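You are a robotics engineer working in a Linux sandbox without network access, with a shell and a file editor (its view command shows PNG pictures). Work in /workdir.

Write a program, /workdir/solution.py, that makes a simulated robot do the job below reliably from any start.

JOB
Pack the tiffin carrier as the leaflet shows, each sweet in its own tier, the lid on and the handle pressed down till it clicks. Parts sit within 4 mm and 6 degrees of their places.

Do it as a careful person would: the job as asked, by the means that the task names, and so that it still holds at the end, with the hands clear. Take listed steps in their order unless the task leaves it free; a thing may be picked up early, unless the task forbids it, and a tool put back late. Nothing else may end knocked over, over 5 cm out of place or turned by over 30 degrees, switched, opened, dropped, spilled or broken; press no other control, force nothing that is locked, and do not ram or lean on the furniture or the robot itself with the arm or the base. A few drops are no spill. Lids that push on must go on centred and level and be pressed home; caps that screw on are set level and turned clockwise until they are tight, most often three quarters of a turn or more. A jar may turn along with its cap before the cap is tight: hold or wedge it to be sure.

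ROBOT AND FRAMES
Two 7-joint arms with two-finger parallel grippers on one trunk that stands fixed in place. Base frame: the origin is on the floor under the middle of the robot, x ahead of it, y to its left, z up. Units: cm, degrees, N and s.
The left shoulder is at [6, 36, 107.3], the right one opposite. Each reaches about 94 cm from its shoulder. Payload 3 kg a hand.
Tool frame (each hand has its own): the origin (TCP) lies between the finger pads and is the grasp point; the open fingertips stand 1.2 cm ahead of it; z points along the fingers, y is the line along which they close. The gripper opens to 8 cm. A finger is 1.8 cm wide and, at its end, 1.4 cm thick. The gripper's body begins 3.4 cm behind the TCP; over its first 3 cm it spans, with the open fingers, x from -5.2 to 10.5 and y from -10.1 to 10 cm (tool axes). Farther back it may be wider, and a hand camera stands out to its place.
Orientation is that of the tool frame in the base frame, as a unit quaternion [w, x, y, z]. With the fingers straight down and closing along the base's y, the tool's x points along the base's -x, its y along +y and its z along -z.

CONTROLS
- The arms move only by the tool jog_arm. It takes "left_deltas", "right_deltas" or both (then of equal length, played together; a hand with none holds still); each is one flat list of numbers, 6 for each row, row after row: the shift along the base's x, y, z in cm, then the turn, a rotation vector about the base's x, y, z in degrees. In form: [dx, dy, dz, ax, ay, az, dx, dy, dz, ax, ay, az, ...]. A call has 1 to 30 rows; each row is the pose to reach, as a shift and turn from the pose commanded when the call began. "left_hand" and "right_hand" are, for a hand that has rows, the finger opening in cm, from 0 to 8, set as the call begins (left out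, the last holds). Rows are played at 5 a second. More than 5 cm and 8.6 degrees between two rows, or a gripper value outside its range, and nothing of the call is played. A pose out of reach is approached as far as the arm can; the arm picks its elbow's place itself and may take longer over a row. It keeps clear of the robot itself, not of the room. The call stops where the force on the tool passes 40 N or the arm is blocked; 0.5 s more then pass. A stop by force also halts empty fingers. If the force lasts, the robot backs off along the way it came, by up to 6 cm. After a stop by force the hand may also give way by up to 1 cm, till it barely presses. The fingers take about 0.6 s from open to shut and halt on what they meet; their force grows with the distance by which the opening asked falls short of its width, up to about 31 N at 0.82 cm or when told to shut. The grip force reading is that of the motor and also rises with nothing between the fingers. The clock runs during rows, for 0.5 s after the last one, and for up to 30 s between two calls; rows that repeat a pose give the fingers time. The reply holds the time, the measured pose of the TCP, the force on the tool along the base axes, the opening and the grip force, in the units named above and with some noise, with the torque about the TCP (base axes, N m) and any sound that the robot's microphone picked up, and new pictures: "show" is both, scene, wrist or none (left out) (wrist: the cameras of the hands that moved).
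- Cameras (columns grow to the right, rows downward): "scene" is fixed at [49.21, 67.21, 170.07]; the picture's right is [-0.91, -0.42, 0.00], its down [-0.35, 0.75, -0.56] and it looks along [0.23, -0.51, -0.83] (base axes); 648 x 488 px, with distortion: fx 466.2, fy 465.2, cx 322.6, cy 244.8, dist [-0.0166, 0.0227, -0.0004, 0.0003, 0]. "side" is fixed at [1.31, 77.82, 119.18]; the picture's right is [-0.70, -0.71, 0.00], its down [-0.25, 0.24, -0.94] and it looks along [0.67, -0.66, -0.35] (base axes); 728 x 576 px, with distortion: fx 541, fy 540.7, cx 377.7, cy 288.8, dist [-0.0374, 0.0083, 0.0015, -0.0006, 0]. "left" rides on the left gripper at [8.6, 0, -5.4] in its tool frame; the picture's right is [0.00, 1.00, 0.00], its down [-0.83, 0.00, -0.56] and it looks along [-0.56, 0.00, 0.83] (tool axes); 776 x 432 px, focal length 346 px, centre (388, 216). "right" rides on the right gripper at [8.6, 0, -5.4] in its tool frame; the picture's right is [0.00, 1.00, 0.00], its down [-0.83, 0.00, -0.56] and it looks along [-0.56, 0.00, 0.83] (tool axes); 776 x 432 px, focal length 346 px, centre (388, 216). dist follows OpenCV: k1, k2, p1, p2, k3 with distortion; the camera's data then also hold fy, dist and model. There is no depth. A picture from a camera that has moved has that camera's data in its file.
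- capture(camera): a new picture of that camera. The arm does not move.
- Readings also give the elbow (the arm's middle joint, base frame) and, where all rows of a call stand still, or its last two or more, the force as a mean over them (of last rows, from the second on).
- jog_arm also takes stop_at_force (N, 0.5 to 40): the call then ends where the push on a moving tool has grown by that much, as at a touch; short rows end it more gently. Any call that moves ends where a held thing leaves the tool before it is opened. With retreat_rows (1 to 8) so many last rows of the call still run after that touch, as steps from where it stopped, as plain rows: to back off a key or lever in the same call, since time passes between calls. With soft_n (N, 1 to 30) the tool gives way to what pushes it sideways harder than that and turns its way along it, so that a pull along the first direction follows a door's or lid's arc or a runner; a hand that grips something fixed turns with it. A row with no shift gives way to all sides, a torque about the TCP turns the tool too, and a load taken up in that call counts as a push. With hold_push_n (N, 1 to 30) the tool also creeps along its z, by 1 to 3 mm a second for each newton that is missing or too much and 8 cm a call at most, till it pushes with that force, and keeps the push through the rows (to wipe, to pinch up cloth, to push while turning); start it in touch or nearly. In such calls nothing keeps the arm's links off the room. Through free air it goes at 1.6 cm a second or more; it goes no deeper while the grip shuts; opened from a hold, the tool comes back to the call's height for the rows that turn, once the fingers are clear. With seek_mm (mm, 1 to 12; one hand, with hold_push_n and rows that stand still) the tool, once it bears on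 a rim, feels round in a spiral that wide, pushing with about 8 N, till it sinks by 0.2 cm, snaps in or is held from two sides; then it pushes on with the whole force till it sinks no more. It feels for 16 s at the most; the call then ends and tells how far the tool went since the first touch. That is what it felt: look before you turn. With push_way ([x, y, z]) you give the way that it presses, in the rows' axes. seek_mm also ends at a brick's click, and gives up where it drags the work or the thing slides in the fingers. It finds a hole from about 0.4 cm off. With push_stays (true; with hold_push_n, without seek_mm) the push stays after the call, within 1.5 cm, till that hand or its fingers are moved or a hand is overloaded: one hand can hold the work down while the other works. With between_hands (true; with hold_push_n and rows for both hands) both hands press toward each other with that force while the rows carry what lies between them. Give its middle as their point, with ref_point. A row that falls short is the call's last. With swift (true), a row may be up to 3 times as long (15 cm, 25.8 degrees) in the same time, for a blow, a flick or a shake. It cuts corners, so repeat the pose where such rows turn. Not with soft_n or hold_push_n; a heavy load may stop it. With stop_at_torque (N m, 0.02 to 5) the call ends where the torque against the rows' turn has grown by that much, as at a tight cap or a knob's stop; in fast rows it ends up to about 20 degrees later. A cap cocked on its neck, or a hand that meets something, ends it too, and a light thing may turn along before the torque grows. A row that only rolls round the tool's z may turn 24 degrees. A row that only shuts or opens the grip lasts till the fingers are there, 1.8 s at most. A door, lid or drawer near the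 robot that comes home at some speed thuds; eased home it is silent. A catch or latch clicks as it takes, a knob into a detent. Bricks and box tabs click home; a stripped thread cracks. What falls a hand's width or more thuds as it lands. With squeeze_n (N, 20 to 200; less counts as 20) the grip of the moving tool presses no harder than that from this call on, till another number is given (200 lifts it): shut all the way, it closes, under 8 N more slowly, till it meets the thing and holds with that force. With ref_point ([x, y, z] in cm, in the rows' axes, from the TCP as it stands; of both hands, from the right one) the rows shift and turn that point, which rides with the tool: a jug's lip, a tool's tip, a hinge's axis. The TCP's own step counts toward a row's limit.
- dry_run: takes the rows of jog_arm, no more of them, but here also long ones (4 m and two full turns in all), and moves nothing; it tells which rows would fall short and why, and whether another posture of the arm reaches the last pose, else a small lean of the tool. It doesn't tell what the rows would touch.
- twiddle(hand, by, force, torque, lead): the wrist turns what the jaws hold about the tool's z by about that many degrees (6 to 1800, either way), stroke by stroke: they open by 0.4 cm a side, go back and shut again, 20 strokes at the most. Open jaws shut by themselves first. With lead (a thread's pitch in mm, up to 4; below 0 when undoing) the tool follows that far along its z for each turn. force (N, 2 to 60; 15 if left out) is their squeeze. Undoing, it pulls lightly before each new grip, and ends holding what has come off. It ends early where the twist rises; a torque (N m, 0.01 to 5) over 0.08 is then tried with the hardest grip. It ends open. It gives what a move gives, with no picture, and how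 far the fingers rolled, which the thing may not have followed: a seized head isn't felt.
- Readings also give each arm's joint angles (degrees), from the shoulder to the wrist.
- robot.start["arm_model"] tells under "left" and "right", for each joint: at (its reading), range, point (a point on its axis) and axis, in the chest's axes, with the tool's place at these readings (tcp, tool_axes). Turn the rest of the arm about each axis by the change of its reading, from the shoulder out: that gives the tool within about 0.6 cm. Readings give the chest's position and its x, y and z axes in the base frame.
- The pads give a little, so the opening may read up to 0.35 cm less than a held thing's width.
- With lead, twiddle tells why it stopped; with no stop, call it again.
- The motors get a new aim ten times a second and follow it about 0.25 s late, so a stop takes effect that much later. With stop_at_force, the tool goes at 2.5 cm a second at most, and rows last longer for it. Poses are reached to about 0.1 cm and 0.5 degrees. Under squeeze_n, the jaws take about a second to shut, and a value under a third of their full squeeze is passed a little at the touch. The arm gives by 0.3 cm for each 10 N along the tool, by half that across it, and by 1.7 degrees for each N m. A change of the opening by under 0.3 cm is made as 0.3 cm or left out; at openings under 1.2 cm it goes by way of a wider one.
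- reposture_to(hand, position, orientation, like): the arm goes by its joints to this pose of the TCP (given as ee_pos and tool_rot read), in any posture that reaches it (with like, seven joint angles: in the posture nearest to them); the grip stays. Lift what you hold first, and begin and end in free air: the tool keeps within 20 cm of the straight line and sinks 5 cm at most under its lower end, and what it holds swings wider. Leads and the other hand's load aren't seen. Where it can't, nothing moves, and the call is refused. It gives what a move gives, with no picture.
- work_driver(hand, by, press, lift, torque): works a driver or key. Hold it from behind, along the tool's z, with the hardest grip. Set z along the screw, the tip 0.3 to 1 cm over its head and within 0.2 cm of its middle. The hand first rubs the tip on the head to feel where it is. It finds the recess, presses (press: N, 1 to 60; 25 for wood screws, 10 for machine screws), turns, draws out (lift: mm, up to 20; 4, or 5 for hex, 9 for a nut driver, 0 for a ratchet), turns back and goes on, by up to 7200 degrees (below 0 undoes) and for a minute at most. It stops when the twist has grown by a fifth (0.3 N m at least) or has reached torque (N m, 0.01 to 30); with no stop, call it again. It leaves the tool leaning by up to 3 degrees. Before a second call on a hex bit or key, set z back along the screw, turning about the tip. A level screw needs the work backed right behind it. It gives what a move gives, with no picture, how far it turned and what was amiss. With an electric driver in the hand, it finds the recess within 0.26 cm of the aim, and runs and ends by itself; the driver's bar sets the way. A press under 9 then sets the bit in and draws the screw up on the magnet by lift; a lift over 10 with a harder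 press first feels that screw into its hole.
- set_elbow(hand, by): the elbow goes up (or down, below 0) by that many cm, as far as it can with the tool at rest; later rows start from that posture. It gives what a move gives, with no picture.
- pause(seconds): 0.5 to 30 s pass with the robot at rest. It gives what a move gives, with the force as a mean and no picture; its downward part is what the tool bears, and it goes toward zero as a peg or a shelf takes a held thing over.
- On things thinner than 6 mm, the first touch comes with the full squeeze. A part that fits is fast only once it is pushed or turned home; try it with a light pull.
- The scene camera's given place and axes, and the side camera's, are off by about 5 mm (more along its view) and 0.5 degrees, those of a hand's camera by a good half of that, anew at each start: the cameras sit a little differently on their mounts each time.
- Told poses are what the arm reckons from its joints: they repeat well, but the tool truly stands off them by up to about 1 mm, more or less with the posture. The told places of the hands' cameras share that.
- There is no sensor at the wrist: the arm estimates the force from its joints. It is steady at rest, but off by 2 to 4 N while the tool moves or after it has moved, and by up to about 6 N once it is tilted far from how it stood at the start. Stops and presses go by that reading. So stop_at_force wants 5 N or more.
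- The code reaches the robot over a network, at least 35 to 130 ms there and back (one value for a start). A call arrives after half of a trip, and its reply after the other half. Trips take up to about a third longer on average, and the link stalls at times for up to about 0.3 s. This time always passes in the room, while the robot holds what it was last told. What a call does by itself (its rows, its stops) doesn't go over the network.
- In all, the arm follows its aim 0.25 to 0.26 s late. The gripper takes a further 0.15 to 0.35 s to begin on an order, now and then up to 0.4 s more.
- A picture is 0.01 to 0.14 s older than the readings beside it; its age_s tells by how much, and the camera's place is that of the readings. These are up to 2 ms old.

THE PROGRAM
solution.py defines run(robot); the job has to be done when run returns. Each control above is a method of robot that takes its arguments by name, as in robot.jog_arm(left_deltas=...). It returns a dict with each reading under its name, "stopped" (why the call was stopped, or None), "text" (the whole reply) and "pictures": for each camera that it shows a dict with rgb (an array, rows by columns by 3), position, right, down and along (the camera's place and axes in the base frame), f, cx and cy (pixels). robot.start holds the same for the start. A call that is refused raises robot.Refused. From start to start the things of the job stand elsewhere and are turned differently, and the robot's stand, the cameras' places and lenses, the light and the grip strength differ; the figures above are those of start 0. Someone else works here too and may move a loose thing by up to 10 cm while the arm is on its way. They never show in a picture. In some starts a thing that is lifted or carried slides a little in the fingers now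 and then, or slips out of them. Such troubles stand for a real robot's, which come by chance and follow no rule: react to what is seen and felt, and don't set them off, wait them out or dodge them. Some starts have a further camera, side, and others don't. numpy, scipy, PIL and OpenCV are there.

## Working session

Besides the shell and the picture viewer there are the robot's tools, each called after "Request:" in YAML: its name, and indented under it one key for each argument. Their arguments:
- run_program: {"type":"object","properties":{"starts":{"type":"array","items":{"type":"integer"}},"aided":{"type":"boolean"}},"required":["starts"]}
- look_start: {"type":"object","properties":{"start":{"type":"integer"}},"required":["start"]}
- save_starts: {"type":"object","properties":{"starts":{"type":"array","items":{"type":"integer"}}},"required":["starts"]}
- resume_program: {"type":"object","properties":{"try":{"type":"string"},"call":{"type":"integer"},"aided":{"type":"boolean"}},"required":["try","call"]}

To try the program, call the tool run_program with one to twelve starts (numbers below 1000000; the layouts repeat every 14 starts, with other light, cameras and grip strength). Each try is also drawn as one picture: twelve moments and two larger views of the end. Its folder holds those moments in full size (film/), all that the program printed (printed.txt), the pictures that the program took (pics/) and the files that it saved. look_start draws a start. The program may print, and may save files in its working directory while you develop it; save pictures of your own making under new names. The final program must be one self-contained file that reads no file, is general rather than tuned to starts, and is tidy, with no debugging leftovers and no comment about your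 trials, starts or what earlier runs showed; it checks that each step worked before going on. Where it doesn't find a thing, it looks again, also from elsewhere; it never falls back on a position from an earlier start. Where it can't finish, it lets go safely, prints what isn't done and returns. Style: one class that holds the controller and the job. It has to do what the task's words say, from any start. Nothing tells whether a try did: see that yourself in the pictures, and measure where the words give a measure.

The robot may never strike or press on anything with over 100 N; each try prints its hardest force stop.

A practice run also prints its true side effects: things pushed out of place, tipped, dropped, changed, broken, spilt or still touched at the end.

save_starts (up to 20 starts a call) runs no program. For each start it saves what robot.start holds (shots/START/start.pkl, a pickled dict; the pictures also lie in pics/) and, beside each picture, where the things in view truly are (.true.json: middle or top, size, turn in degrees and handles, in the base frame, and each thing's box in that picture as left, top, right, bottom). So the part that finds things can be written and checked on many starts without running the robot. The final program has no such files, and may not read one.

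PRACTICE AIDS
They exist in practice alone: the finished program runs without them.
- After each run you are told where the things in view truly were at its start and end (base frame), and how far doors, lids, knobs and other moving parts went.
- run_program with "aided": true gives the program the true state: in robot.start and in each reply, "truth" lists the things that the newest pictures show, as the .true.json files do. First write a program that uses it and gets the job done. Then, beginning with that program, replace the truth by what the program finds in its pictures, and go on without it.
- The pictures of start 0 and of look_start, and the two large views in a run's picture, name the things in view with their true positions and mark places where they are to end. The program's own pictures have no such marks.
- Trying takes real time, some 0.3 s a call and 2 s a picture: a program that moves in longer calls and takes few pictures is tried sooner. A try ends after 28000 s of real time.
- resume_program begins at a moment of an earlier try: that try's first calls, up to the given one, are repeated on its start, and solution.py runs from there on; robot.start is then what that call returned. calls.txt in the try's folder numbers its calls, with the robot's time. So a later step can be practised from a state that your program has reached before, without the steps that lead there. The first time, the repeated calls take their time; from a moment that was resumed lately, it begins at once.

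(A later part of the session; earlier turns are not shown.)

```bash
cd /workdir/dev && cat mk.sh && wc -l src/*
```

```text
#!/bin/bash
cd /workdir/dev; cat src/[1-5]*.py > /tmp/clean.py
if [ "$1" = final ]; then grep -v 'DEBUG' /tmp/clean.py > ../solution.py; else cat /tmp/clean.py src/9_debug.txt $1 > ../solution.py; fi
python3 -c "import ast;ast.parse(open('/workdir/solution.py').read())"; wc -l ../solution.py
  104 src/1_geometry.py
  100 src/2_parts.py
  305 src/3_vision.py
  339 src/4_plan.py
  425 src/5_job.py
   70 src/9_debug.txt
 1343 total
```

```bash
cd /workdir/dev && cat src/1_geometry.py src/2_parts.py
```

```text
"""Packs the tiffin carrier: three tiers with a sweet in each, then the lid and the handle.

Lengths are in cm and angles in degrees. A pose is a 4x4 matrix. A part's own frame has its
origin under its middle, z up and x along its lugs or its grip.
"""
from collections import Counter
from functools import partial
from itertools import product
from types import SimpleNamespace as Record

import cv2
import numpy as np
from numpy.linalg import inv, norm
from scipy.optimize import least_squares
from scipy.sparse import csr_matrix
from scipy.sparse.csgraph import dijkstra
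from scipy.spatial import cKDTree
from scipy.spatial.transform import Rotation

# ------------------------------------------------------------------------------ geometry


def pose(shift=(0, 0, 0), turn=(0, 0, 0)):
    """The pose that turns by a rotation vector and then shifts."""
    matrix = np.eye(4)
    matrix[:3, :3] = Rotation.from_rotvec(np.array(turn, float), degrees=True).as_matrix()
    matrix[:3, 3] = shift
    return matrix


def raised(height):
    return pose((0, 0, height))


def turned(yaw):
    return pose(turn=(0, 0, yaw))


def turn_of(matrix):
    return Rotation.from_matrix(matrix[:3, :3]).as_rotvec(degrees=True)


def tilt_of(matrix):
    return np.degrees(np.arccos(np.clip(matrix[2, 2], -1, 1)))


def heading(vector):
    return np.degrees(np.arctan2(vector[1], vector[0]))


def apart(one, other):
    """The distance and the angle between two poses."""
    return norm(one[:3, 3] - other[:3, 3]), norm(turn_of(one @ inv(other)))


def unit(vectors):
    return vectors / np.maximum(norm(vectors, axis=-1, keepdims=True), 1e-9)


def carry(matrix, points):
    return np.asarray(points, float) @ matrix[:3, :3].T + matrix[:3, 3]


def circle(radius, z, count):
    angles = np.arange(count) * 2 * np.pi / count
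    return np.c_[radius * np.cos(angles), radius * np.sin(angles), np.full(count, z)]


def mirrored(rows):
    """The rows and their twins half a turn about z (columns: point, direction, radius)."""
    rows = np.array(rows, float)
    return np.r_[rows, rows * [-1, -1, 1, -1, -1, 1, 1][:rows.shape[1]]]


def twin_boxes(centre, half):
    return [(twin, np.array(half)) for twin in mirrored([centre])]


# ------------------------------------------------------------------------------ the parts
# An edge row is a point, a direction and a radius: 0 for a sharp edge, else one of the two
# outlines of a round bar.


def edges(corners, count, radius=0.0, closed=False):
    """Edge rows along a line of corners, count of them on each stretch."""
    corners = np.array(corners, float)
    ends = np.roll(corners, -1, 0) if closed else corners[1:]
    steps = (np.arange(count)[:, None] + 0.5) / count
    rows = np.vstack([np.c_[a + steps * (b - a), np.tile([*unit(b - a), radius], (count, 1))]
                      for a, b in zip(corners, ends)])
    return np.r_[rows, rows * [1, 1, 1, -1, -1, -1, 1]] if radius else rows


def ring(radius, z, count, bar=0.0):
    return edges(circle(radius / np.cos(np.pi / count), z, count), 1, bar, closed=True)


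def rectangle(x0, x1, y, z, count):
    return edges([(x0, -y, z), (x1, -y, z), (x1, y, z), (x0, y, z)], count, closed=True)


def post(x0, x1, y, z0, z1, count):
    return np.vstack([edges([(x, s * y, z0), (x, s * y, z1)], count)
                      for x in (x0, x1) for s in (1, -1)])


def shape(rows, solid, boxes=(), cans=(), probes=(), **more):
    """What a part looks like and how much room it takes.

    rows: its edges. solid: points on its surface. boxes (centre, half size) and cans (radius,
    bottom, top, height of the floor) hide what is behind them. probes: (colour, points, share
    of the points that show it). hub: its round edges, where the others depend on its turn.
    tint: the colour whose outline is sought, with slack for an uneven one. rest: how it is put
    on the table. lies: the poses in which it is sought there.
    """
    usual = dict(hub=None, tint=None, slack=0.0, rest=np.eye(4), lies=[np.eye(4)])
    return Record(edges=np.vstack(rows), solid=np.vstack(solid), boxes=list(boxes),
                  cans=list(cans), probes=list(probes), **{**usual, **more})


def with_edges(part, rows):
    return Record(**{**vars(part), "edges": rows, "hub": None})


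def frame_shape():
    disc = ring(5.2, 0.27, 80)
    tabs = [edges([(5.3, y, 0.27), (6.4, y, 0.27)], 4) for y in (0.72, -0.72)]
    uprights = mirrored(np.vstack([post(6.45, 6.75, 0.6, 0.6, 16.9, 14), *tabs]))
    tips = mirrored([(6.6, 0.55, 17.5), (6.6, -0.55, 17.5)])
    return shape([disc, uprights], [disc[::3, :3], uprights[:, :3], tips],
                 boxes=twin_boxes((6.6, 0, 8.6), (0.12, 0.57, 8.6)), hub=disc,
                 probes=[("steel", np.r_[circle(4.2, 0.3, 12), circle(2, 0.3, 6)], 1)])


def tier_shape(colour):
    body = np.vstack([ring(5.38, 4.99, 60, 0.17), ring(5.5, 0.55, 30),
                      edges([(0, 0, 1), (0, 0, 4.5)], 5, 5.5)])
    lug = edges([(5.7, -1.12, 4.67), (7.29, -1.12, 4.67), (7.29, 1.12, 4.67), (5.7, 1.12, 4.67)], 6)
    lugs = mirrored(np.r_[lug, rectangle(6.37, 6.83, 0.68, 4.67, 3)])
    return shape([body, lugs],
                 [circle(5.3, 5.2, 36), circle(5.4, 3, 24), circle(5, 0, 18), mirrored(lug)[::2, :3]],
                 boxes=twin_boxes((6.4, 0, 4.15), (0.8, 1.05, 0.45)), cans=[(5.35, 0.1, 5.05, 0.55)],
                 probes=[("cream", circle(4, 5, 12), 0.8), (colour, circle(5.5, 2.8, 20), 0.3)], hub=body)


def sweet_shape(filling):
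    solid = [circle(2.45, 2.6, 14), circle(2, 0, 10), circle(1, 3.3, 4)]
    top = (filling, circle(1.6, 2.7, 10), 0.9)
    if filling == "pink":
        return shape([ring(1.7, 2.35, 40, 0.65)[:40]], solid, probes=[top], tint="pink", slack=0.3)
    return shape([ring(2.26, 2.57, 48), ring(2.07, 0.05, 20)], solid,
                 cans=[(2.1, 1.2, 2.6, 2.6), (1.9, 0, 1.2, 0.1)],
                 probes=[top, ("leaf", np.r_[circle(2.4, 2.6, 12), circle(2.3, 1.5, 12)], 0.3)])


def lid_shape():
    knob = np.r_[ring(0.96, 3.56, 16), edges([(0, 0, 2), (0, 0, 3.3)], 4, 1.06)]
    return shape([ring(5.42, 0.85, 60), knob],
                 [circle(5.5, 0.8, 30), circle(5, 0, 12), circle(3, 1.5, 14), circle(1.05, 3.55, 8)],
                 cans=[(5.2, 0, 0.7, 0.7), (0.9, 1, 3.3, 3.3)],
                 probes=[("cream", circle(4.3, 1.1, 14), 0.9), ("navy", circle(0.5, 3, 4), 0.8)])


def handle_shape():
    grip = edges([(-3, 0, 6.6), (3, 0, 6.6)], 20, 0.83)
    bend = [(4.63 + 1.97 * np.cos(a), 0, 4.63 + 1.97 * np.sin(a)) for a in np.linspace(0, np.pi / 2, 7)]
    leg = np.r_[edges([(6.6, 0, 2.5), bend[0]], 5, 0.28), edges([*bend, (3.8, 0, 6.6)], 1, 0.28)]
    socket = np.r_[rectangle(5.94, 7.26, 1.44, 2.3, 4), rectangle(5.94, 7.26, 1.44, 0, 4),
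                   post(5.94, 7.26, 1.44, 0, 2.3, 4)]
    bar = edges([(-3.6, 0, 6.6), (3.6, 0, 6.6)], 8)[:, :3]
    around = [bar + (0, y, z) for y, z in ((0.83, 0), (-0.83, 0), (0, 0.83), (0, -0.83))]
    lying = pose((0, 6.53, 1.75), (98, 0, 0))
    return shape([grip, mirrored(leg), mirrored(socket)],
                 [*around, mirrored(leg[:12])[:, :3], mirrored(socket[::2])[:, :3]],
                 boxes=[*twin_boxes((6.6, 0, 1.15), (0.6, 1.38, 1.1)),
                        (np.array([0, 0, 6.6]), np.array([3.5, 0.55, 0.55]))],
                 probes=[("black", np.r_[bar + (0, 0, 0.45), bar - (0, 0, 0.45)], 0.8)], rest=lying,
                 lies=[turned(yaw) @ lying for yaw in range(0, 360, 10)] + [turned(yaw) for yaw in range(0, 180, 10)])


SHAPES = {
    "frame": frame_shape(),
    "green tier": tier_shape("green"), "palm cake": sweet_shape("gold"),
    "yellow tier": tier_shape("yellow"), "cotton cake": sweet_shape("pink"),
    "blue tier": tier_shape("blue"), "coconut custard": sweet_shape("cream"),
    "lid": lid_shape(), "handle": handle_shape(),
}
ORDER = list(SHAPES)  # as on the leaflet
TIERS, SWEETS = ORDER[1:7:2], ORDER[2:7:2]
SEATS = dict(zip(ORDER, [0, 0.32, 0.92, 5.12, 5.72, 9.92, 10.52, 14.55, 15.8]))  # heights in the carrier


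def carrier_shape(count):
    """The frame with the first parts of the leaflet in their seats, count of them in all."""
    parts = [(SHAPES[name], np.array([0, 0, SEATS[name]])) for name in ORDER[:count] if name not in SWEETS]
    top, lift = parts[min(len(parts), 5) - 1]
    sweet = [SHAPES[name].solid + (0, 0, SEATS[name]) for name in ORDER[count - 1:count] if name in SWEETS]
    hub = top.edges if top.hub is None else top.hub
    return shape([part.edges + [*up, 0, 0, 0, 0] for part, up in parts],
                 [part.solid + up for part, up in parts] + sweet,
                 [(centre + up, half) for part, up in parts for centre, half in part.boxes],
                 [np.add(can, [0, up[2], up[2], up[2]]) for part, up in parts for can in part.cans],
                 [(colour, points + lift, share) for colour, points, share in top.probes],
                 hub=hub + [*lift, 0, 0, 0, 0])
```

```bash
cd /workdir/dev && cat src/3_vision.py
```

```text
# ------------------------------------------------------------------------------ seeing

TABLE = 72.0
MOUNT = pose((8.6, 0, -5.4), (0, -34.2, 0)) @ turned(90)  # the camera in the tool frame
GRID = np.stack(np.meshgrid(np.arange(50, 104.0), np.arange(-65, 86.0), [TABLE], indexing="ij"), -1)[:, :, 0]
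CORNERS = np.array([(x, y, z) for x in (-1, 1) for y in (-1, 1) for z in (-1, 1)])
SURE = 0.55
DEBUG = None
# Mean and spread of log brightness (against the table), log red/green and log green/blue.
COLOURS = {
    "wood": ((0.35, 0.39, 0.7), (0.4, 0.1, 0.4)), "board": ((0.96, 0.27, 0.56), (0.22, 0.07, 0.2)),
    "cream": ((1.0, 0.04, 0.14), (0.55, 0.1, 0.16)), "steel": ((0.45, 0.0, 0.11), (0.6, 0.1, 0.18)),
    "green": ((0.2, -0.24, 0.46), (0.8, 0.12, 0.18)), "yellow": ((0.6, 0.2, 1.45), (0.7, 0.1, 0.4)),
    "blue": ((0.1, -0.25, -0.1), (0.8, 0.1, 0.15)), "navy": ((0.0, -0.23, -0.48), (0.8, 0.18, 0.3)),
    "gold": ((1.15, 0.21, 1.35), (0.4, 0.12, 0.45)), "pink": ((1.0, 0.42, -0.07), (0.7, 0.14, 0.13)),
    "leaf": ((0.1, -0.2, 1.0), (0.8, 0.17, 0.5)), "black": ((-0.65, 0.09, 0.3), (0.35, 0.14, 0.3)),
}


def finger_shape(width):
    return Record(cans=[], boxes=twin_boxes((0, width / 2 + 0.65, 0.15), (1.0, 0.8, 1.15))
                  + twin_boxes((0, width / 2 + 1.6, -2.4), (1.15, 1.15, 1.5)))


def make_view(picture, hand, width, correction):
    """A hand camera's picture, with the camera's corrected pose and the fingers that hide some of it."""
    told = np.eye(4)
    told[:3, :3] = Rotation.from_matrix(np.c_[picture["right"], picture["down"], picture["along"]]).as_matrix()
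    told[:3, 3] = picture["position"]
    rgb = cv2.GaussianBlur(picture["rgb"].astype(np.float32), (0, 0), 0.7)
    logs = np.log(rgb + 12)
    red, blue = logs[..., 0] - logs[..., 1], logs[..., 1] - logs[..., 2]
    wood = (abs(red - 0.41) < 0.1) & (abs(blue - 0.7) < 0.45)
    level = np.median(logs[..., 1][wood] if wood.sum() > 3000 else logs[..., 1])
    view = Record(hand=hand, camera=told @ correction, fingers=(finger_shape(width), told @ inv(MOUNT)),
                  f=picture["f"], centre=np.array([picture["cx"], picture["cy"]]) - 0.5,
                  size=np.array(rgb.shape[1::-1]), rgb=rgb / (np.exp(level) + 20),
                  tones=np.dstack([logs.max(2) - level, red, blue]), maps={})
    for centre, half in view.fingers[0].boxes:
        corners = project(view, carry(view.fingers[1], centre + half * CORNERS))
        cv2.fillConvexPoly(view.tones, cv2.convexHull(np.int32(corners)), (9, 9, 9))
    return view


def colour_map(view, colour):
    if colour not in view.maps:
        mean, spread = np.float32(COLOURS[colour])
        view.maps[colour] = np.exp(-(((view.tones - mean) / spread) ** 2).sum(2) ** 2 / 20)
    return view.maps[colour]


def edge_map(view, tint, blur=None):
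    """The picture's structure tensor; with a blur, one in which all clear edges count alike."""
    if (tint, blur) not in view.maps:
        if blur is None:
            image = view.rgb if tint is None else colour_map(view, tint)
            dx, dy = (np.atleast_3d(cv2.Sobel(image, cv2.CV_32F, a, 1 - a, scale=1 / 8)) for a in (1, 0))
            tensor = np.dstack([(dx * dx).sum(2), (dx * dy).sum(2), (dy * dy).sum(2)])
        else:
            tensor = edge_map(view, tint)
            tensor = cv2.GaussianBlur(tensor / (tensor[..., :1] + tensor[..., 2:] + 0.004), (0, 0), blur)
        view.maps[tint, blur] = tensor
    return view.maps[tint, blur]


def sample(image, pixels):
    return cv2.remap(image, pixels.astype(np.float32), None, cv2.INTER_LINEAR)


def project(view, points):
    local = (points - view.camera[:3, 3]) @ view.camera[:3, :3]
    return view.centre + view.f * local[..., :2] / np.maximum(local[..., 2:], 0.5)


def hidden(part, where, points, eye):
    """Which points the part hides from the eye."""
    start = carry(inv(where), points)
    ray = carry(inv(where), eye) - start + 1e-9
    out = np.zeros(len(start), bool)
    for centre, half in part.boxes:
        a, b = (centre - half - start) / ray, (centre + half - start) / ray
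        enter, leave = np.minimum(a, b).max(1), np.maximum(a, b).min(1)
        out |= (enter < leave) & (leave > 0) & (enter < 1)
    for radius, bottom, top, floor in part.cans:
        a, b = (ray[:, :2] ** 2).sum(1), (start * ray)[:, :2].sum(1)
        square = b * b - a * ((start[:, :2] ** 2).sum(1) - radius ** 2)
        for t in (-b + np.sqrt(abs(square)) * [[1], [-1]]) / a:
            z = start[:, 2] + t * ray[:, 2]
            out |= (square > 0) & (t > 0) & (t < 1) & (z > bottom) & (z < top)
        t = (floor - start[:, 2]) / ray[:, 2]
        out |= (t > 0) & (t < 1) & (norm((start + t[:, None] * ray)[:, :2], axis=1) < radius)
    return out


def in_sight(view, points, others=()):
    eye, pixels = view.camera[:3, 3], project(view, points)
    clear = ((pixels > 3) & (pixels < view.size - 4)).all(1) & ((points - eye) @ view.camera[:3, 2] > 2)
    for part, where in (view.fingers, *others):
        if clear.any():
            clear[clear] = ~hidden(part, where, points[clear], eye)
    return clear


def outline(view, part, where, others):
    """The part's visible edge points, with their pixels and the edges' normals in the picture."""
    eye = view.camera[:3, 3]
    axis, along, radius = carry(where, part.edges[:, :3]), part.edges[:, 3:6] @ where[:3, :3].T, part.edges[:, 6:]
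    toward = eye - axis
    toward -= along * (toward * along).sum(1, keepdims=True)
    sine = np.minimum(radius / (norm(toward, axis=1, keepdims=True) + 1e-6), 1)
    points = axis + radius * (np.cross(along, unit(toward)) * np.sqrt(1 - sine ** 2) + unit(toward) * sine)
    rays = unit(eye - points)
    seen = in_sight(view, points + 0.08 * rays, [(part, where), *others]) & (abs((rays * along).sum(1)) < 0.97)
    points, along = points[seen], along[seen]
    pixels = project(view, points)
    return points, pixels, unit(project(view, points + 0.05 * along) - pixels)[:, ::-1] * [1, -1]


def pixel_rates(view, points, axes):
    """How the points' pixels move with shifts along and turns about the given axes."""
    arms = points - axes[:3, 3]
    steps = [0.01 * axis for axis in axes[:3, :3].T] + [np.radians(0.01) * np.cross(axis, arms) for axis in axes[:3, :3].T]
    return np.stack([project(view, points + step) - project(view, points) for step in steps], -1) / 0.01


def edge_strength(tensor, pixels, normals):
    """The squared contrast across and along each edge, at a row of pixels for each."""
    t, a, b = sample(tensor, pixels), normals[:, :1], normals[:, 1:]
    across = t[..., 0] * a * a + 2 * t[..., 1] * a * b + t[..., 2] * b * b
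    return across, t[..., 0] + t[..., 2] - across


def edge_scores(part, where, views, others, axes, changes):
    """How well the part's edges lie on those of the pictures after each small change of pose."""
    total, count = np.zeros(len(changes)), 0
    for view in views:
        points, pixels, normals = outline(view, part, where, others)
        if len(points) > 4:
            moves = (pixel_rates(view, points, axes) @ changes.T).transpose(0, 2, 1)
            spread = (moves * normals[:, None]).sum(2).std() + part.slack * 30
            blur = min((0.6, 1.5, 3, 6), key=lambda b: abs(b - spread / 4))
            across, along = edge_strength(edge_map(view, part.tint, blur), pixels[:, None] + moves, normals)
            total += (across - 0.7 * along).sum(0) * max(1, blur / 1.5)
            count += len(points)
    return total / max(count, 1)


def match_edges(view, part, where, others, reach):
    """For each visible edge point the nearest edge in the picture: its offset and its weight."""
    points, pixels, normals = outline(view, part, where, others)
    if len(points) < 5:
        return None
    slack = part.slack * view.f / norm(points - view.camera[:3, 3], axis=1).mean()
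    reach += slack
    steps = np.arange(-reach - 1, reach + 1.01, 0.5)
    across, along = edge_strength(edge_map(view, part.tint), pixels[:, None] + steps[:, None] * normals[:, None], normals)
    contrast = np.sqrt(np.maximum(across, 0))
    peak = (contrast >= np.roll(contrast, 1, 1)) & (contrast > np.roll(contrast, -1, 1))
    peak &= (across > 2.5 * along) & (contrast > 0.025) & (abs(steps) <= reach)
    best = (peak * np.sqrt(contrast) * np.exp(-0.85 * (steps / reach) ** 2)).argmax(1)
    near = np.clip(best[:, None] + np.arange(-2, 3), 0, len(steps) - 1)
    profile = np.take_along_axis(contrast, near, 1)
    crest = np.maximum(profile - 0.6 * profile[:, 2:3], 1e-9)
    offsets = (crest * steps[near]).sum(1) / crest.sum(1)
    weights = peak.any(1) * 0.3 * profile[:, 2] / (profile[:, 2] + 0.05) / (1 + slack)
    weights /= 1 + (offsets / (0.35 * reach + slack)) ** 2
    return Record(offsets=offsets, weights=weights, hits=peak.any(1) & (abs(offsets) < 1.5 + slack),
                  rates=lambda axes: np.einsum("ni,nij->nj", normals, pixel_rates(view, points, axes)))


def fit(part, guess, views, spread, others=(), axes=None):
    """Fits the part's edges to the views, within about spread (3 shifts, 3 turns) of the guess.

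    Gives the pose, how many edge points were in sight and the share of them that were met.
    """
    axes = pose(guess[:3, 3]) if axes is None else axes
    spread, change, random = np.array(spread, float), np.zeros(6), np.random.default_rng(0)

    def changed():
        moved = axes @ pose(change[:3], change[3:])
        return moved @ inv(axes) @ guess, pose(moved[:3, 3] - axes[:3, 3]) @ axes

    width = spread
    for _ in range(6):
        trials = np.r_[np.zeros((1, 6)), random.normal(size=(500, 6)) * width]
        where, pivot = changed()
        scores = edge_scores(part, where, views, others, pivot, trials)
        best = trials[np.argsort(0.004 * (((change + trials) / spread) ** 2).sum(1) - scores)[:12]]
        change += best[0]
        width = np.clip(np.sqrt(((best - best[0]) ** 2).mean(0)), 0.35 * width, 0.8 * width)
    for reach in (4, 3, 2, 2):
        where, pivot = changed()
        matches = list(filter(None, (match_edges(view, part, where, others, reach) for view in views)))
        normal, pull = np.diag(spread ** -2), -change / spread ** 2
        for match in matches:
            rates = match.rates(pivot)
            normal += rates.T @ (rates * match.weights[:, None])
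            pull += rates.T @ (match.weights * match.offsets)
        change += np.linalg.solve(normal, pull)
    seen = sum(len(match.hits) for match in matches)
    support = sum(match.hits.sum() for match in matches) / max(seen, 1)
    if part.hub is not None:  # the round edges fit at any turn, so lugs and uprights must be met too
        lugs = with_edges(part, part.edges[norm(part.edges[:, :2], axis=1) > 5.65])
        hits = [hit for match in (match_edges(view, lugs, where, others, 2) for view in views) if match for hit in match.hits]
        support = min(support, 0.2 + (sum(hits) + 2) / (len(hits) + 2))
    return Record(pose=changed()[0], covariance=inv(normal), seen=seen, support=support)


def colour_score(view, part, where, shifts=np.zeros((1, 3))):
    """How well the part's colours show in the view, from 0 to 1, for each shift of its pose."""
    score = 1.0
    for colour, points, share in part.probes:
        pixels = project(view, carry(where, points) + shifts[:, None])
        score = score * np.clip(sample(colour_map(view, colour), pixels).mean(1) / share, 0.01, 1)
    return score ** 0.7


def colour_seeds(view, part, spots, others, count=3):
    """The likeliest of the spots for the part to stand on, judged by colour alone."""
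    spots = spots[in_sight(view, spots + carry(part.rest, part.probes[0][1].mean(0)), others)]
    if not len(spots):
        return
    around = project(view, spots[:, None] + circle(norm(part.solid[:, :2], axis=1).max() + 1.5, 0, 16))
    wooden = sample(np.maximum(colour_map(view, "wood"), colour_map(view, "board")), around).mean(1)
    scores = np.max([colour_score(view, part, lie, spots) for lie in part.lies], 0)
    scores *= np.minimum(wooden / 0.35 + (spots[:, 2] > TABLE), 1)
    for _ in range(count):
        best = scores.argmax()
        if scores[best] > 0.3:
            yield scores[best], pose(spots[best]), view
        scores *= norm(spots - spots[best], axis=1) > 5


def views_of(part, where, views, others, count=3):
    """The nearest views that show a fair share of the part."""
    enough = min(0.4 * len(part.solid), 90)
    showing = [view for view in views if in_sight(view, carry(where, part.solid), others).sum() > enough]
    return sorted(showing, key=lambda view: norm(view.camera[:3, 3] - where[:3, 3]))[:count]


def recognise(part, guess, views, spread, others, axes=None):
    """A fit of the part with a measure, from 0 to 1, of how sure it is that the part is there.

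    The fewer of its edges are in sight, the more its colour has to show.
    """
    found = fit(part, guess, views, spread, others, axes)
    colour, points, share = part.probes[0]
    points, shows = carry(found.pose, points), min(found.seen / len(views) / 100, 1) ** 2
    for view in views:
        clear = in_sight(view, points, others)
        values = sample(colour_map(view, colour), project(view, points)[None])[0, clear]
        shows = max(shows, min((values.sum() + 1) / (clear.sum() + 1) / (0.75 * share), 1))
    found.sure = found.support * shows * min(found.seen / 20, 1)
    return found


def search(part, spots, views, others, spread):
    """Seeks the part on the spots: by its colours, then by its edges."""
    seeds = [seed for view in views for seed in colour_seeds(view, part, spots, others)]
    best = Record(sure=0)
    for _, spot, view in sorted(seeds, key=lambda seed: -seed[0])[:10]:
        play, lies = np.array([0.5, 0.5, 0.01, 0.1, 0.1, 2]), part.lies
        if part.hub is not None:
            spot = fit(with_edges(part, part.hub), spot, [view], (1.5, 1.5, *spread[2:5], 0.1), others).pose
            play[:2], lies = 0.1, [turned(yaw) for yaw in range(0, 180, 4)]
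        jitter = np.random.default_rng(0).normal(size=(150, 6)) * play
        guess = max((spot @ lie for lie in lies), key=lambda where: colour_score(view, part, where)[0]
                    * edge_scores(part, where, [view], others, spot, jitter).max())
        found = recognise(part, guess, [view], spread, others)
        found.sure = min(found.sure, found.support * colour_score(view, part, found.pose)[0])
        best = max(best, found, key=lambda candidate: candidate.sure)
    return best


def calibrate(views, standing):
    """The corrections of the two cameras' mounts with which all views agree on the standing parts.

    standing: (part, pose) of parts that rest on the table top.
    """
    sightings = []
    for index, (part, where) in enumerate(standing):
        others = standing[:index] + standing[index + 1:]
        for view in views_of(part, where, views, others, len(views)):
            found = fit(part, where, [view], (0.8, 0.8, 0.5, 1, 1, 3), others)
            if found.support > 0.6:
                covariance = found.covariance + np.diag([0.05] * 3 + [0.1] * 3) ** 2
                sightings.append((index, view, found.pose, np.linalg.cholesky(inv(covariance)).T))

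    def mounts(x):
        return {"left": pose(x[:3], x[3:6]), "right": pose(x[6:9], x[9:12])}

    def misfit(x):
        errors, corrections = [x[:12] / 0.3], mounts(x)
        for index, view, seen, weight in sightings:
            part, where = standing[index]
            dx, dy, yaw = x[12 + 3 * index:15 + 3 * index]
            placed = pose((where[0, 3] + dx, where[1, 3] + dy, TABLE + part.rest[2, 3]), (0, 0, heading(where[:, 0]) + yaw))
            placed[:3, :3] = placed[:3, :3] @ part.rest[:3, :3]
            placed = view.camera @ inv(corrections[view.hand]) @ inv(view.camera) @ placed
            errors.append(weight @ np.r_[placed[:3, 3] - seen[:3, 3], turn_of(placed @ inv(seen))])
        return np.concatenate(errors)

    return mounts(least_squares(misfit, np.zeros(12 + 3 * len(standing)), loss="soft_l1", f_scale=1.5, max_nfev=25).x)
```

```bash
cd /workdir/dev && cat src/4_plan.py
```

```text
# ------------------------------------------------------------------------------ planning
# A world maps the names of the things that stand on the table to their shapes and poses.

SIDES = {"left": 1, "right": -1}
SWEET_RELEASE = 5.4  # an opening just clear of a sweet, that fits inside a tier
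TRANSIT = TABLE + 26  # a height of the TCP at which hand and load pass over the carrier
LEANS = (0, 10, -10, 20, -20, 30, -30, 40, -40)
NEAR_EDGE = 54.5  # x of the table's edge
HANDLE_GRIP = pose((0, 0, 6.6), (0, 180, 0))  # the tool on the upright handle
OFFER = turned(180) @ pose(turn=(41, 0, 0))  # the handle as the right hand holds it out to the left


def shoulder(hand):
    return np.array([6, 36 * SIDES[hand], 107.3])


def down(point, yaw=0.0, lean=0.0):
    """A tool pose with the fingers down, leaning about the line along which they close."""
    return pose(point, (0, 0, yaw)) @ pose(turn=(0, 180 + lean, 0))


def levelled(where, height=0.0):
    """The pose stood upright about the point at that height on its axis."""
    return pose(carry(where, (0, 0, height)), (0, 0, heading(where[:, 0]))) @ raised(-height)


def on_table(where):
    return pose((*where[:2, 3], TABLE), (0, 0, heading(where[:, 0])))


def grips(name):
    """The ways to take a part: their cost, the opening, and the tool's pose on the part as the
    fingers close (pose) and once it hangs in them (held)."""
    if name == "frame":
        ways = [(0, (x, 0, 15.5), yaw, 3) for x in (6.6, -6.6) for yaw in (90, -90)]
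    elif name == "handle":
        ways = [(0, (x, 5.4, 2.2), yaw, 4) for x in (6.6, -6.6) for yaw in (90, -90)]
        ways += [(0.5, (x, 0, 1.8), yaw, 4) for x in (0, 2.2, -2.2) for yaw in (0, 180)]
    elif name in TIERS:
        ways = [(abs(angle % 180 - 90) / 20, carry(turned(angle), (5.35, 0, 4)), angle + quarter, 3)
                for angle in range(0, 360, 15) if 30 <= angle % 180 <= 150 for quarter in (90, -90)]
    else:
        point, opening = ((0, 0, 3.35), 4.5) if name == "lid" else ((0, 0, 2.9), 6.6)
        ways = [(0, point, yaw, opening) for yaw in np.arange(7.5, 360, 15)]
    found = []
    for cost, point, yaw, opening in ways:
        for lean in LEANS:
            held = inv(SHAPES[name].rest) @ down(point, yaw, lean)
            found.append(Record(cost=cost + abs(lean) / 15, pose=held, held=held, opening=opening, yaw=yaw, lean=lean))
            # Pinched aslant from outside, a tier tips up until its wall lies flat on the pads.
            for slant in (10, 20) * (name in TIERS and abs(lean) <= 10):
                tipped = pose(point, slant * unit(np.cross((0, 0, 1), point))) @ down((0, 0, 0), yaw, lean)
                found.append(Record(cost=cost + abs(lean) / 15 + slant / 8, pose=tipped, held=held, opening=3.6, yaw=yaw, lean=lean))
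    return found


GRIPS = {name: grips(name) for name in ORDER}
BAR_GRIPS = [Record(cost=abs(lean) / 15, pose=tool, held=tool, opening=4.5, yaw=yaw, lean=lean)
             for yaw in (0, 180) for lean in LEANS[:5] for tool in [HANDLE_GRIP @ pose(turn=(0, 0, yaw)) @ pose(turn=(0, lean, 0))]]


def posture(hand, tool):
    """The reach to spare, the wrist's roll from mid range, and points along wrist and forearm."""
    base, z = shoulder(hand), tool[:3, 2]
    wrist, elbow = tool[:3, 3] - 20.7 * z, base
    for _ in range(2):
        back = unit(elbow - wrist - z * ((elbow - wrist) @ z))
        joint = wrist + 8.8 * back
        span = norm(joint - base)
        if elbow is base:
            spare = 71.9 - span
        out, along = (joint - base) / span, span / 2 - 238 / span
        elbow = base + along * out + np.sqrt(max(32.7 ** 2 - along ** 2, 0)) * unit((0, 0, 1) - out * out[2])
    across = tool[:3, :3] @ np.array([back @ tool[:3, 1], -back @ tool[:3, 0], 0])
    roll = heading((back @ tool[:3, 0], back @ tool[:3, 1])) + 45 * SIDES[hand]
    inner = joint + 7 * SIDES[hand] * across
    return spare, (roll + 180) % 360 - 180, np.array([wrist, joint, inner, inner + 10 * unit(elbow - joint)])


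def strain(hand, tool):
    """What it costs the arm to hold a pose: infinite beyond its reach or its wrist's range."""
    spare, roll, _ = posture(hand, tool)
    if spare < 0.7 or abs(roll) > 152:
        return np.inf
    return 0.7 * max(3 - spare, 0) + (roll / 150) ** 4


def hand_blocks(hand, opening):
    """The hand as boxes (centre, half size, rounding) in the tool frame; the first four are fingers."""
    y = opening / 2
    return np.array([(0, y + 0.72, 0.25, 0.9, 0.72, 0.95, 0), (0, -y - 0.72, 0.25, 0.9, 0.72, 0.95, 0),
                     (0, y + 1.3, -2.05, 1.05, 1.3, 1.35, 0), (0, -y - 1.3, -2.05, 1.05, 1.3, 1.35, 0),
                     (0, 0, -6.85, 3.1, 10.1, 3.45, 0), (-4.1, 0, -6.2, 1.1, 1.6, 1.8, 0),
                     (6.8, 0, -7, 3.7, 1.4, 3, 0), (0, 0, -20, 0, 0, 6, 4.5),
                     (3.9, 3.9 * SIDES[hand], -13.8, 0, 0, 0, 3)])


def clearance(hand, tool, opening, foreign, own):
    """The gap that hand and arm leave to the table, its far side and the given points.

    The fingers are free to touch the own points.
    """
    blocks, points = hand_blocks(hand, opening), np.r_[foreign, own]
    local = carry(inv(tool), points)
    near = np.flatnonzero(norm(local + (0, 0, 10), axis=1) < 22)
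    gaps = norm(np.maximum(abs(local[near, None] - blocks[:, :3]) - blocks[:, 3:6], 0), axis=2) - blocks[:, 6]
    gaps[near >= len(foreign), :4] = np.inf
    corners = carry(tool, blocks[:7, None, :3] + blocks[:7, None, 3:6] * CORNERS)
    heights = corners[..., 2] - TABLE
    tall = points[points[:, 2] > TABLE + 8]
    arm = norm(tall[:, None] - posture(hand, tool)[2], axis=2) - 6.5
    return min(gaps.min(initial=9), arm.min(initial=9), 5 * heights[:4].min(), heights[4:].min() - 0.8,
               (97 + 0.5 * heights - corners[..., 0]).min())


def crowding(gap):
    return max(2.5 - gap, 0) if gap > 0.5 else np.inf


def cloud(world, *left_out):
    return np.vstack([np.zeros((0, 3))] + [carry(where, part.solid) for name, (part, where) in world.items()
                                           if name not in left_out])


def at_height(tool, height):
    """The pose raised to that height, if it is lower."""
    return raised(max(height - tool[2, 3], 0)) @ tool


def grasp_pose(name, where):
    return levelled(where, 2.4) if name in SWEETS else where


def pick_cost(world, name, hand, grip):
    part, where = world[name]
    tool = grasp_pose(name, where) @ grip.pose
    foreign, own = cloud(world, name), carry(where, part.solid)
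    askew = 15 * abs(where[:3, 2] @ tool[:3, 1]) * (name in SWEETS)
    return askew + crowding(min(clearance(hand, tool @ raised(back), grip.opening, foreign, own) for back in (0, -5)))


def place_cost(world, name, hand, tool, opening, onto=None):
    cost = max(strain(hand, tool), strain(hand, at_height(tool, TRANSIT)))
    if cost < np.inf:
        own = cloud({onto: world[onto]} if onto else {})
        cost += crowding(clearance(hand, tool, opening, cloud(world, name, onto), own))
    return cost


def plan_move(world, name, goals, ways, hands=SIDES, onto=None, suits=lambda goal: True):
    """The cheapest hand, grip and goal to bring a part to one of the goals (cost, pose), or None."""
    where = grasp_pose(name, world[name][1])
    picks = [(grip.cost + strain(hand, where @ grip.pose), hand, grip) for hand in hands for grip in ways]
    best, placings, suited = Record(cost=np.inf), {}, {}
    for cost, hand, grip in sorted(picks, key=lambda pick: pick[0]):
        if cost >= best.cost:
            break
        cost += pick_cost(world, name, hand, grip)
        for index, (extra, goal) in enumerate(goals):
            if cost + extra >= best.cost:
                continue
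            tool = goal @ grip.held
            key = hand, (tool.round(2) + 0).tobytes()
            if key not in placings:
                placings[key] = place_cost(world, name, hand, tool, grip.opening, onto)
            if cost + extra + placings[key] < best.cost:
                if index not in suited:
                    suited[index] = suits(goal)
                if suited[index]:
                    best = Record(cost=cost + extra + placings[key], hand=hand, grip=grip, goal=goal)
    return best if best.cost < np.inf else None


def turns_of(name):
    """The turns about its axis that leave a part the same."""
    return [turned(yaw) for yaw in range(0, 360, 15 if name in SWEETS or name == "lid" else 180)]


def seats_of(world, name):
    return [world["frame"][1] @ raised(SEATS[name]) @ turn for turn in turns_of(name)]


def plan_packing(world, name):
    """The move that takes a part to its seat; for a lying handle, to where the left hand takes it over."""
    ways = [way for way in GRIPS[name] if name not in SWEETS or not way.lean]
    if name != "handle" or tilt_of(world[name][1]) < 45:
        ways = BAR_GRIPS if name == "handle" else ways
        return plan_move(world, name, [(0, seat) for seat in seats_of(world, name)], ways, onto="frame")
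    goals, others = [], cKDTree(cloud(world, name)[:, :2])
    for x, y, z in product((66, 73), range(-28, 21, 8), (5, 8, 12, 18, 27)):
        offer = pose((x, y, TABLE + z)) @ OFFER
        room = others.query(carry(offer, SHAPES[name].solid)[:, :2])[0].min()
        cost = z / 4 + (73 - x) / 8 + crowding(room - 3)
        goals.append((cost + place_cost(world, name, "left", offer @ HANDLE_GRIP, 5), offer))
    return plan_move(world, name, goals, [way for way in ways if way.yaw == -90 and abs(way.lean) <= 10], ["right"])


def plan_overlook(site):
    """The hand and its pose for a look down into the carrier."""
    ways = [(hand, down((*site[:2, 3], TRANSIT + 2), yaw)) for hand in SIDES for yaw in range(0, 360, 30)]
    return min(ways, key=lambda way: strain(*way) + min(strain(way[0], raised(-22) @ way[1]), 9))


def plan_centring(world, name, hand):
    """The tool's pose that takes a sweet inside its tier with the fingers farthest from the wall."""
    where, axis = world[name][1], world["frame"][1][:3, 3]

    def cost(tool):
        corners = carry(tool, CORNERS * (0.9, SWEET_RELEASE / 2 + 1.5, 0))
        return 10 * norm((corners - axis)[:, :2], axis=1).max() + place_cost(world, name, hand, tool, 6, "frame")

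    tools = [down(carry(where, (0, 0, 3.4)), yaw) for yaw in range(0, 360, 8)]
    return min(tools, key=cost) if min(map(cost, tools)) < np.inf else None


def free_spots(world, name, bare, hands):
    """Bare places for a part, well within reach of the hands and apart from each other, best first."""
    radius = 7.3 if name not in SWEETS else 2.6
    under = norm((GRID - world[name][1][:3, 3])[..., :2], axis=2) < radius * (name not in SWEETS)
    room = cv2.distanceTransform(np.uint8(bare | under), cv2.DIST_L2, 5) - radius
    spots, others = GRID[room > 0.5], cloud(world, name)
    gaps = cKDTree(others[:, :2]).query(spots[:, :2])[0] - radius
    costs = np.where(gaps > 1, 0.4 * np.maximum(8 - gaps, 0), np.inf) + 0.5 * np.maximum(3 - room[room > 0.5], 0)
    for hand, (comfort, weight) in hands.items():
        costs += np.minimum(0.6 * np.maximum(norm((spots - shoulder(hand))[:, :2], axis=1) - comfort, 0), weight)
    costs += (0.25 if name == "frame" else 0.1) * np.maximum(NEAR_EDGE + 16 - spots[:, 0], 0)
    if name != "frame":
        costs += 0.4 * np.maximum(24 - norm((spots - world["frame"][1][:3, 3])[:, :2], axis=1), 0)
    costs += 0.02 * norm((spots - world[name][1][:3, 3])[:, :2], axis=1)
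    found = []
    while len(found) < 8 and costs.min(initial=np.inf) < np.inf:
        found.append((costs.min(), spots[costs.argmin()]))
        costs[norm(spots - found[-1][1], axis=1) < 5] = np.inf
    return found


def plan_staging(world, name, bare):
    """The move that brings a part to a free place from which it can be packed."""
    finishers = ["right"] if name == "handle" else [
        hand for hand in SIDES if posture(hand, down(world["frame"][1][:3, 3] + (0, 0, 3.5)))[0] > 1]
    plans = []
    for hand in SIDES:
        spots = [spot for last in finishers for spot in free_spots(world, name, bare, {hand: (78, 99), last: (72, 99)})[:3]]
        goals = [(cost, pose(spot, (0, 0, yaw)) @ SHAPES[name].rest) for cost, spot in spots for yaw in range(0, 360, 45)]
        plans.append(plan_move(world, name, goals, GRIPS[name], [hand],
                               suits=lambda goal: plan_packing({**world, name: (SHAPES[name], goal)}, name)))
    return min(filter(None, plans), key=lambda plan: plan.cost, default=None)


def outlook(world, first):
    """What packing the parts from the first on would cost, with the things standing as they do."""
    world, total = dict(world), 0
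    for count in range(first, len(ORDER)):
        name = ORDER[count]
        world["frame"] = carrier_shape(count), world["frame"][1]
        if name in world:
            plan = plan_packing(world, name)
            if plan:
                total += plan.cost
            else:
                where = grasp_pose(name, world[name][1])
                can_lift = any(strain(hand, where @ grip.pose) < np.inf and pick_cost(world, name, hand, grip) < np.inf
                               for grip in GRIPS[name] for hand in SIDES)
                total += 10 if can_lift else 100
            del world[name]
    return total


def plan_site(world, count, bare):
    """The move that stands the carrier where the rest is best packed, or None if it stands there."""
    part, where = world["frame"]
    within = posture("left", down(where[:3, 3] + (0, 0, 3.5)))[0] > 1.5
    lowest, best = outlook(world, count) - 4 if within else np.inf, None
    for cost, spot in free_spots(world, "frame", bare, {"left": (75, 99), "right": (76, 5)}):
        if cost > 20 or lowest < 16 and best:
            break
        plan = plan_move(world, "frame", [(abs(yaw % 180 - 90) / 60, pose(spot, (0, 0, yaw))) for yaw in range(0, 360, 30)],
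                         GRIPS["frame"])
        total = plan.cost + outlook({**world, "frame": (part, plan.goal)}, count) if plan else np.inf
        if total < lowest:
            lowest, best = total, plan
    return best


def waypoints(hand, start, target, stride, least=1):
    """Poses along the straight way; the wrist rolls the way round that stays within its range."""
    def split(tool):
        swing = Rotation.align_vectors([tool[:3, 2]], [(0, 0, -1)])[0].as_rotvec(degrees=True)
        about = heading(tool[:3, 3] - shoulder(hand)) - 45 * SIDES[hand] + posture(hand, tool)[1]
        yaw = heading(-(pose(turn=-swing) @ tool)[:, 0])
        return np.r_[tool[:3, 3], swing, about + (yaw - about + 180) % 360 - 180]

    first, change = split(start), split(target) - split(start)
    count = max(int(max(norm(change[:3]) / stride, (norm(change[3:6]) + abs(change[6])) / 7.5)) + 1, least)
    steps = first + change * np.arange(1, count + 1)[:, None] / count
    return [pose(step[:3], step[3:6]) @ down((0, 0, 0), step[6]) for step in steps]


def ground_track(things, bare, hand, ends, radius):
    """The corners of a way between the ends over bare table, where a slip does the least harm."""
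    cells = GRID[..., :2]
    gap, gap_to_tall = (cKDTree(points[:, :2]).query(cells)[0] for points in (things, things[things[:, 2] > TABLE + 8]))
    room = cv2.distanceTransform(np.uint8(bare), cv2.DIST_L2, 5)
    reach = max(70, *norm(ends - shoulder(hand)[:2], axis=1))
    risk = (1 + 8 * np.clip(1 + (radius - gap) / 3, 0, 1) + 6 * (gap_to_tall < 13) + 2 * (room < radius)
            + 0.8 * np.maximum(NEAR_EDGE + radius + 6 - cells[..., 0], 0) + np.maximum(cells[..., 0] - 88, 0)
            + 4 * np.maximum(norm(cells - shoulder(hand)[:2], axis=2) - reach, 0))
    nodes = np.r_[ends, cells[::3, ::3].reshape(-1, 2)]
    a, b = cKDTree(nodes).query_pairs(16, output_type="ndarray").T
    passed = nodes[a, None] + np.linspace(0.05, 0.95, 10)[:, None] * (nodes[b] - nodes[a])[:, None]
    rows, columns = np.clip(np.rint(passed - cells[0, 0]), 0, np.subtract(risk.shape, 1)).astype(int).T
    costs = risk[rows, columns].mean(0) * norm(nodes[b] - nodes[a], axis=1) + 0.5
    onward = dijkstra(csr_matrix((costs, (a, b)), (len(nodes),) * 2), False, 1, return_predecessors=True)[1]
    track = [0]
    while track[-1] != 1:
        track.append(onward[track[-1]])
    return nodes[track]


def low_route(world, bare, hand, body, start, target):
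    """Poses that carry a load (body: its points in the tool frame) no higher than need be."""
    things, middle = cloud(world), body.mean(0)
    radius = max(norm(((body - middle) @ tool[:3, :3].T)[:, :2], axis=1).max() for tool in (start, target))
    track = ground_track(things, bare, hand, np.array([carry(tool, middle)[:2] for tool in (start, target)]), radius)
    run = np.r_[0, np.cumsum(norm(np.diff(track, axis=0), axis=1))]
    tools = [start, *waypoints(hand, start, target, 99, int(run[-1] / 2.5) + 1)]
    for index, along in enumerate(np.linspace(0, run[-1], len(tools))):
        spot = np.array([np.interp(along, run, track[:, axis]) for axis in (0, 1)])
        floor = things[norm(things[:, :2] - spot, axis=1) < radius + 1.5, 2].max(initial=TABLE)
        shift = *(spot - carry(tools[index], middle)[:2]), floor + 2.2 - carry(tools[index], body)[:, 2].min()
        low = pose(shift) @ tools[index]
        lift = next((lift + 2 for lift in range(22, -1, -2) if clearance(hand, raised(lift) @ low, 4, things, things[:0]) < 1.5), 0)
        tools[index] = raised(lift) @ low
    tools[0], tools[-1] = at_height(tools[0], start[2, 3]), at_height(tools[-1], target[2, 3])
    heights, steps = np.array([tool[2, 3] for tool in tools]), np.arange(len(tools))
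    tools = [start, *(at_height(tool, (heights - 4 * abs(steps - index)).max()) for index, tool in enumerate(tools)), target]
    return [step for a, b in zip(tools, tools[1:]) for step in waypoints(hand, a, b, 2.8)]
```

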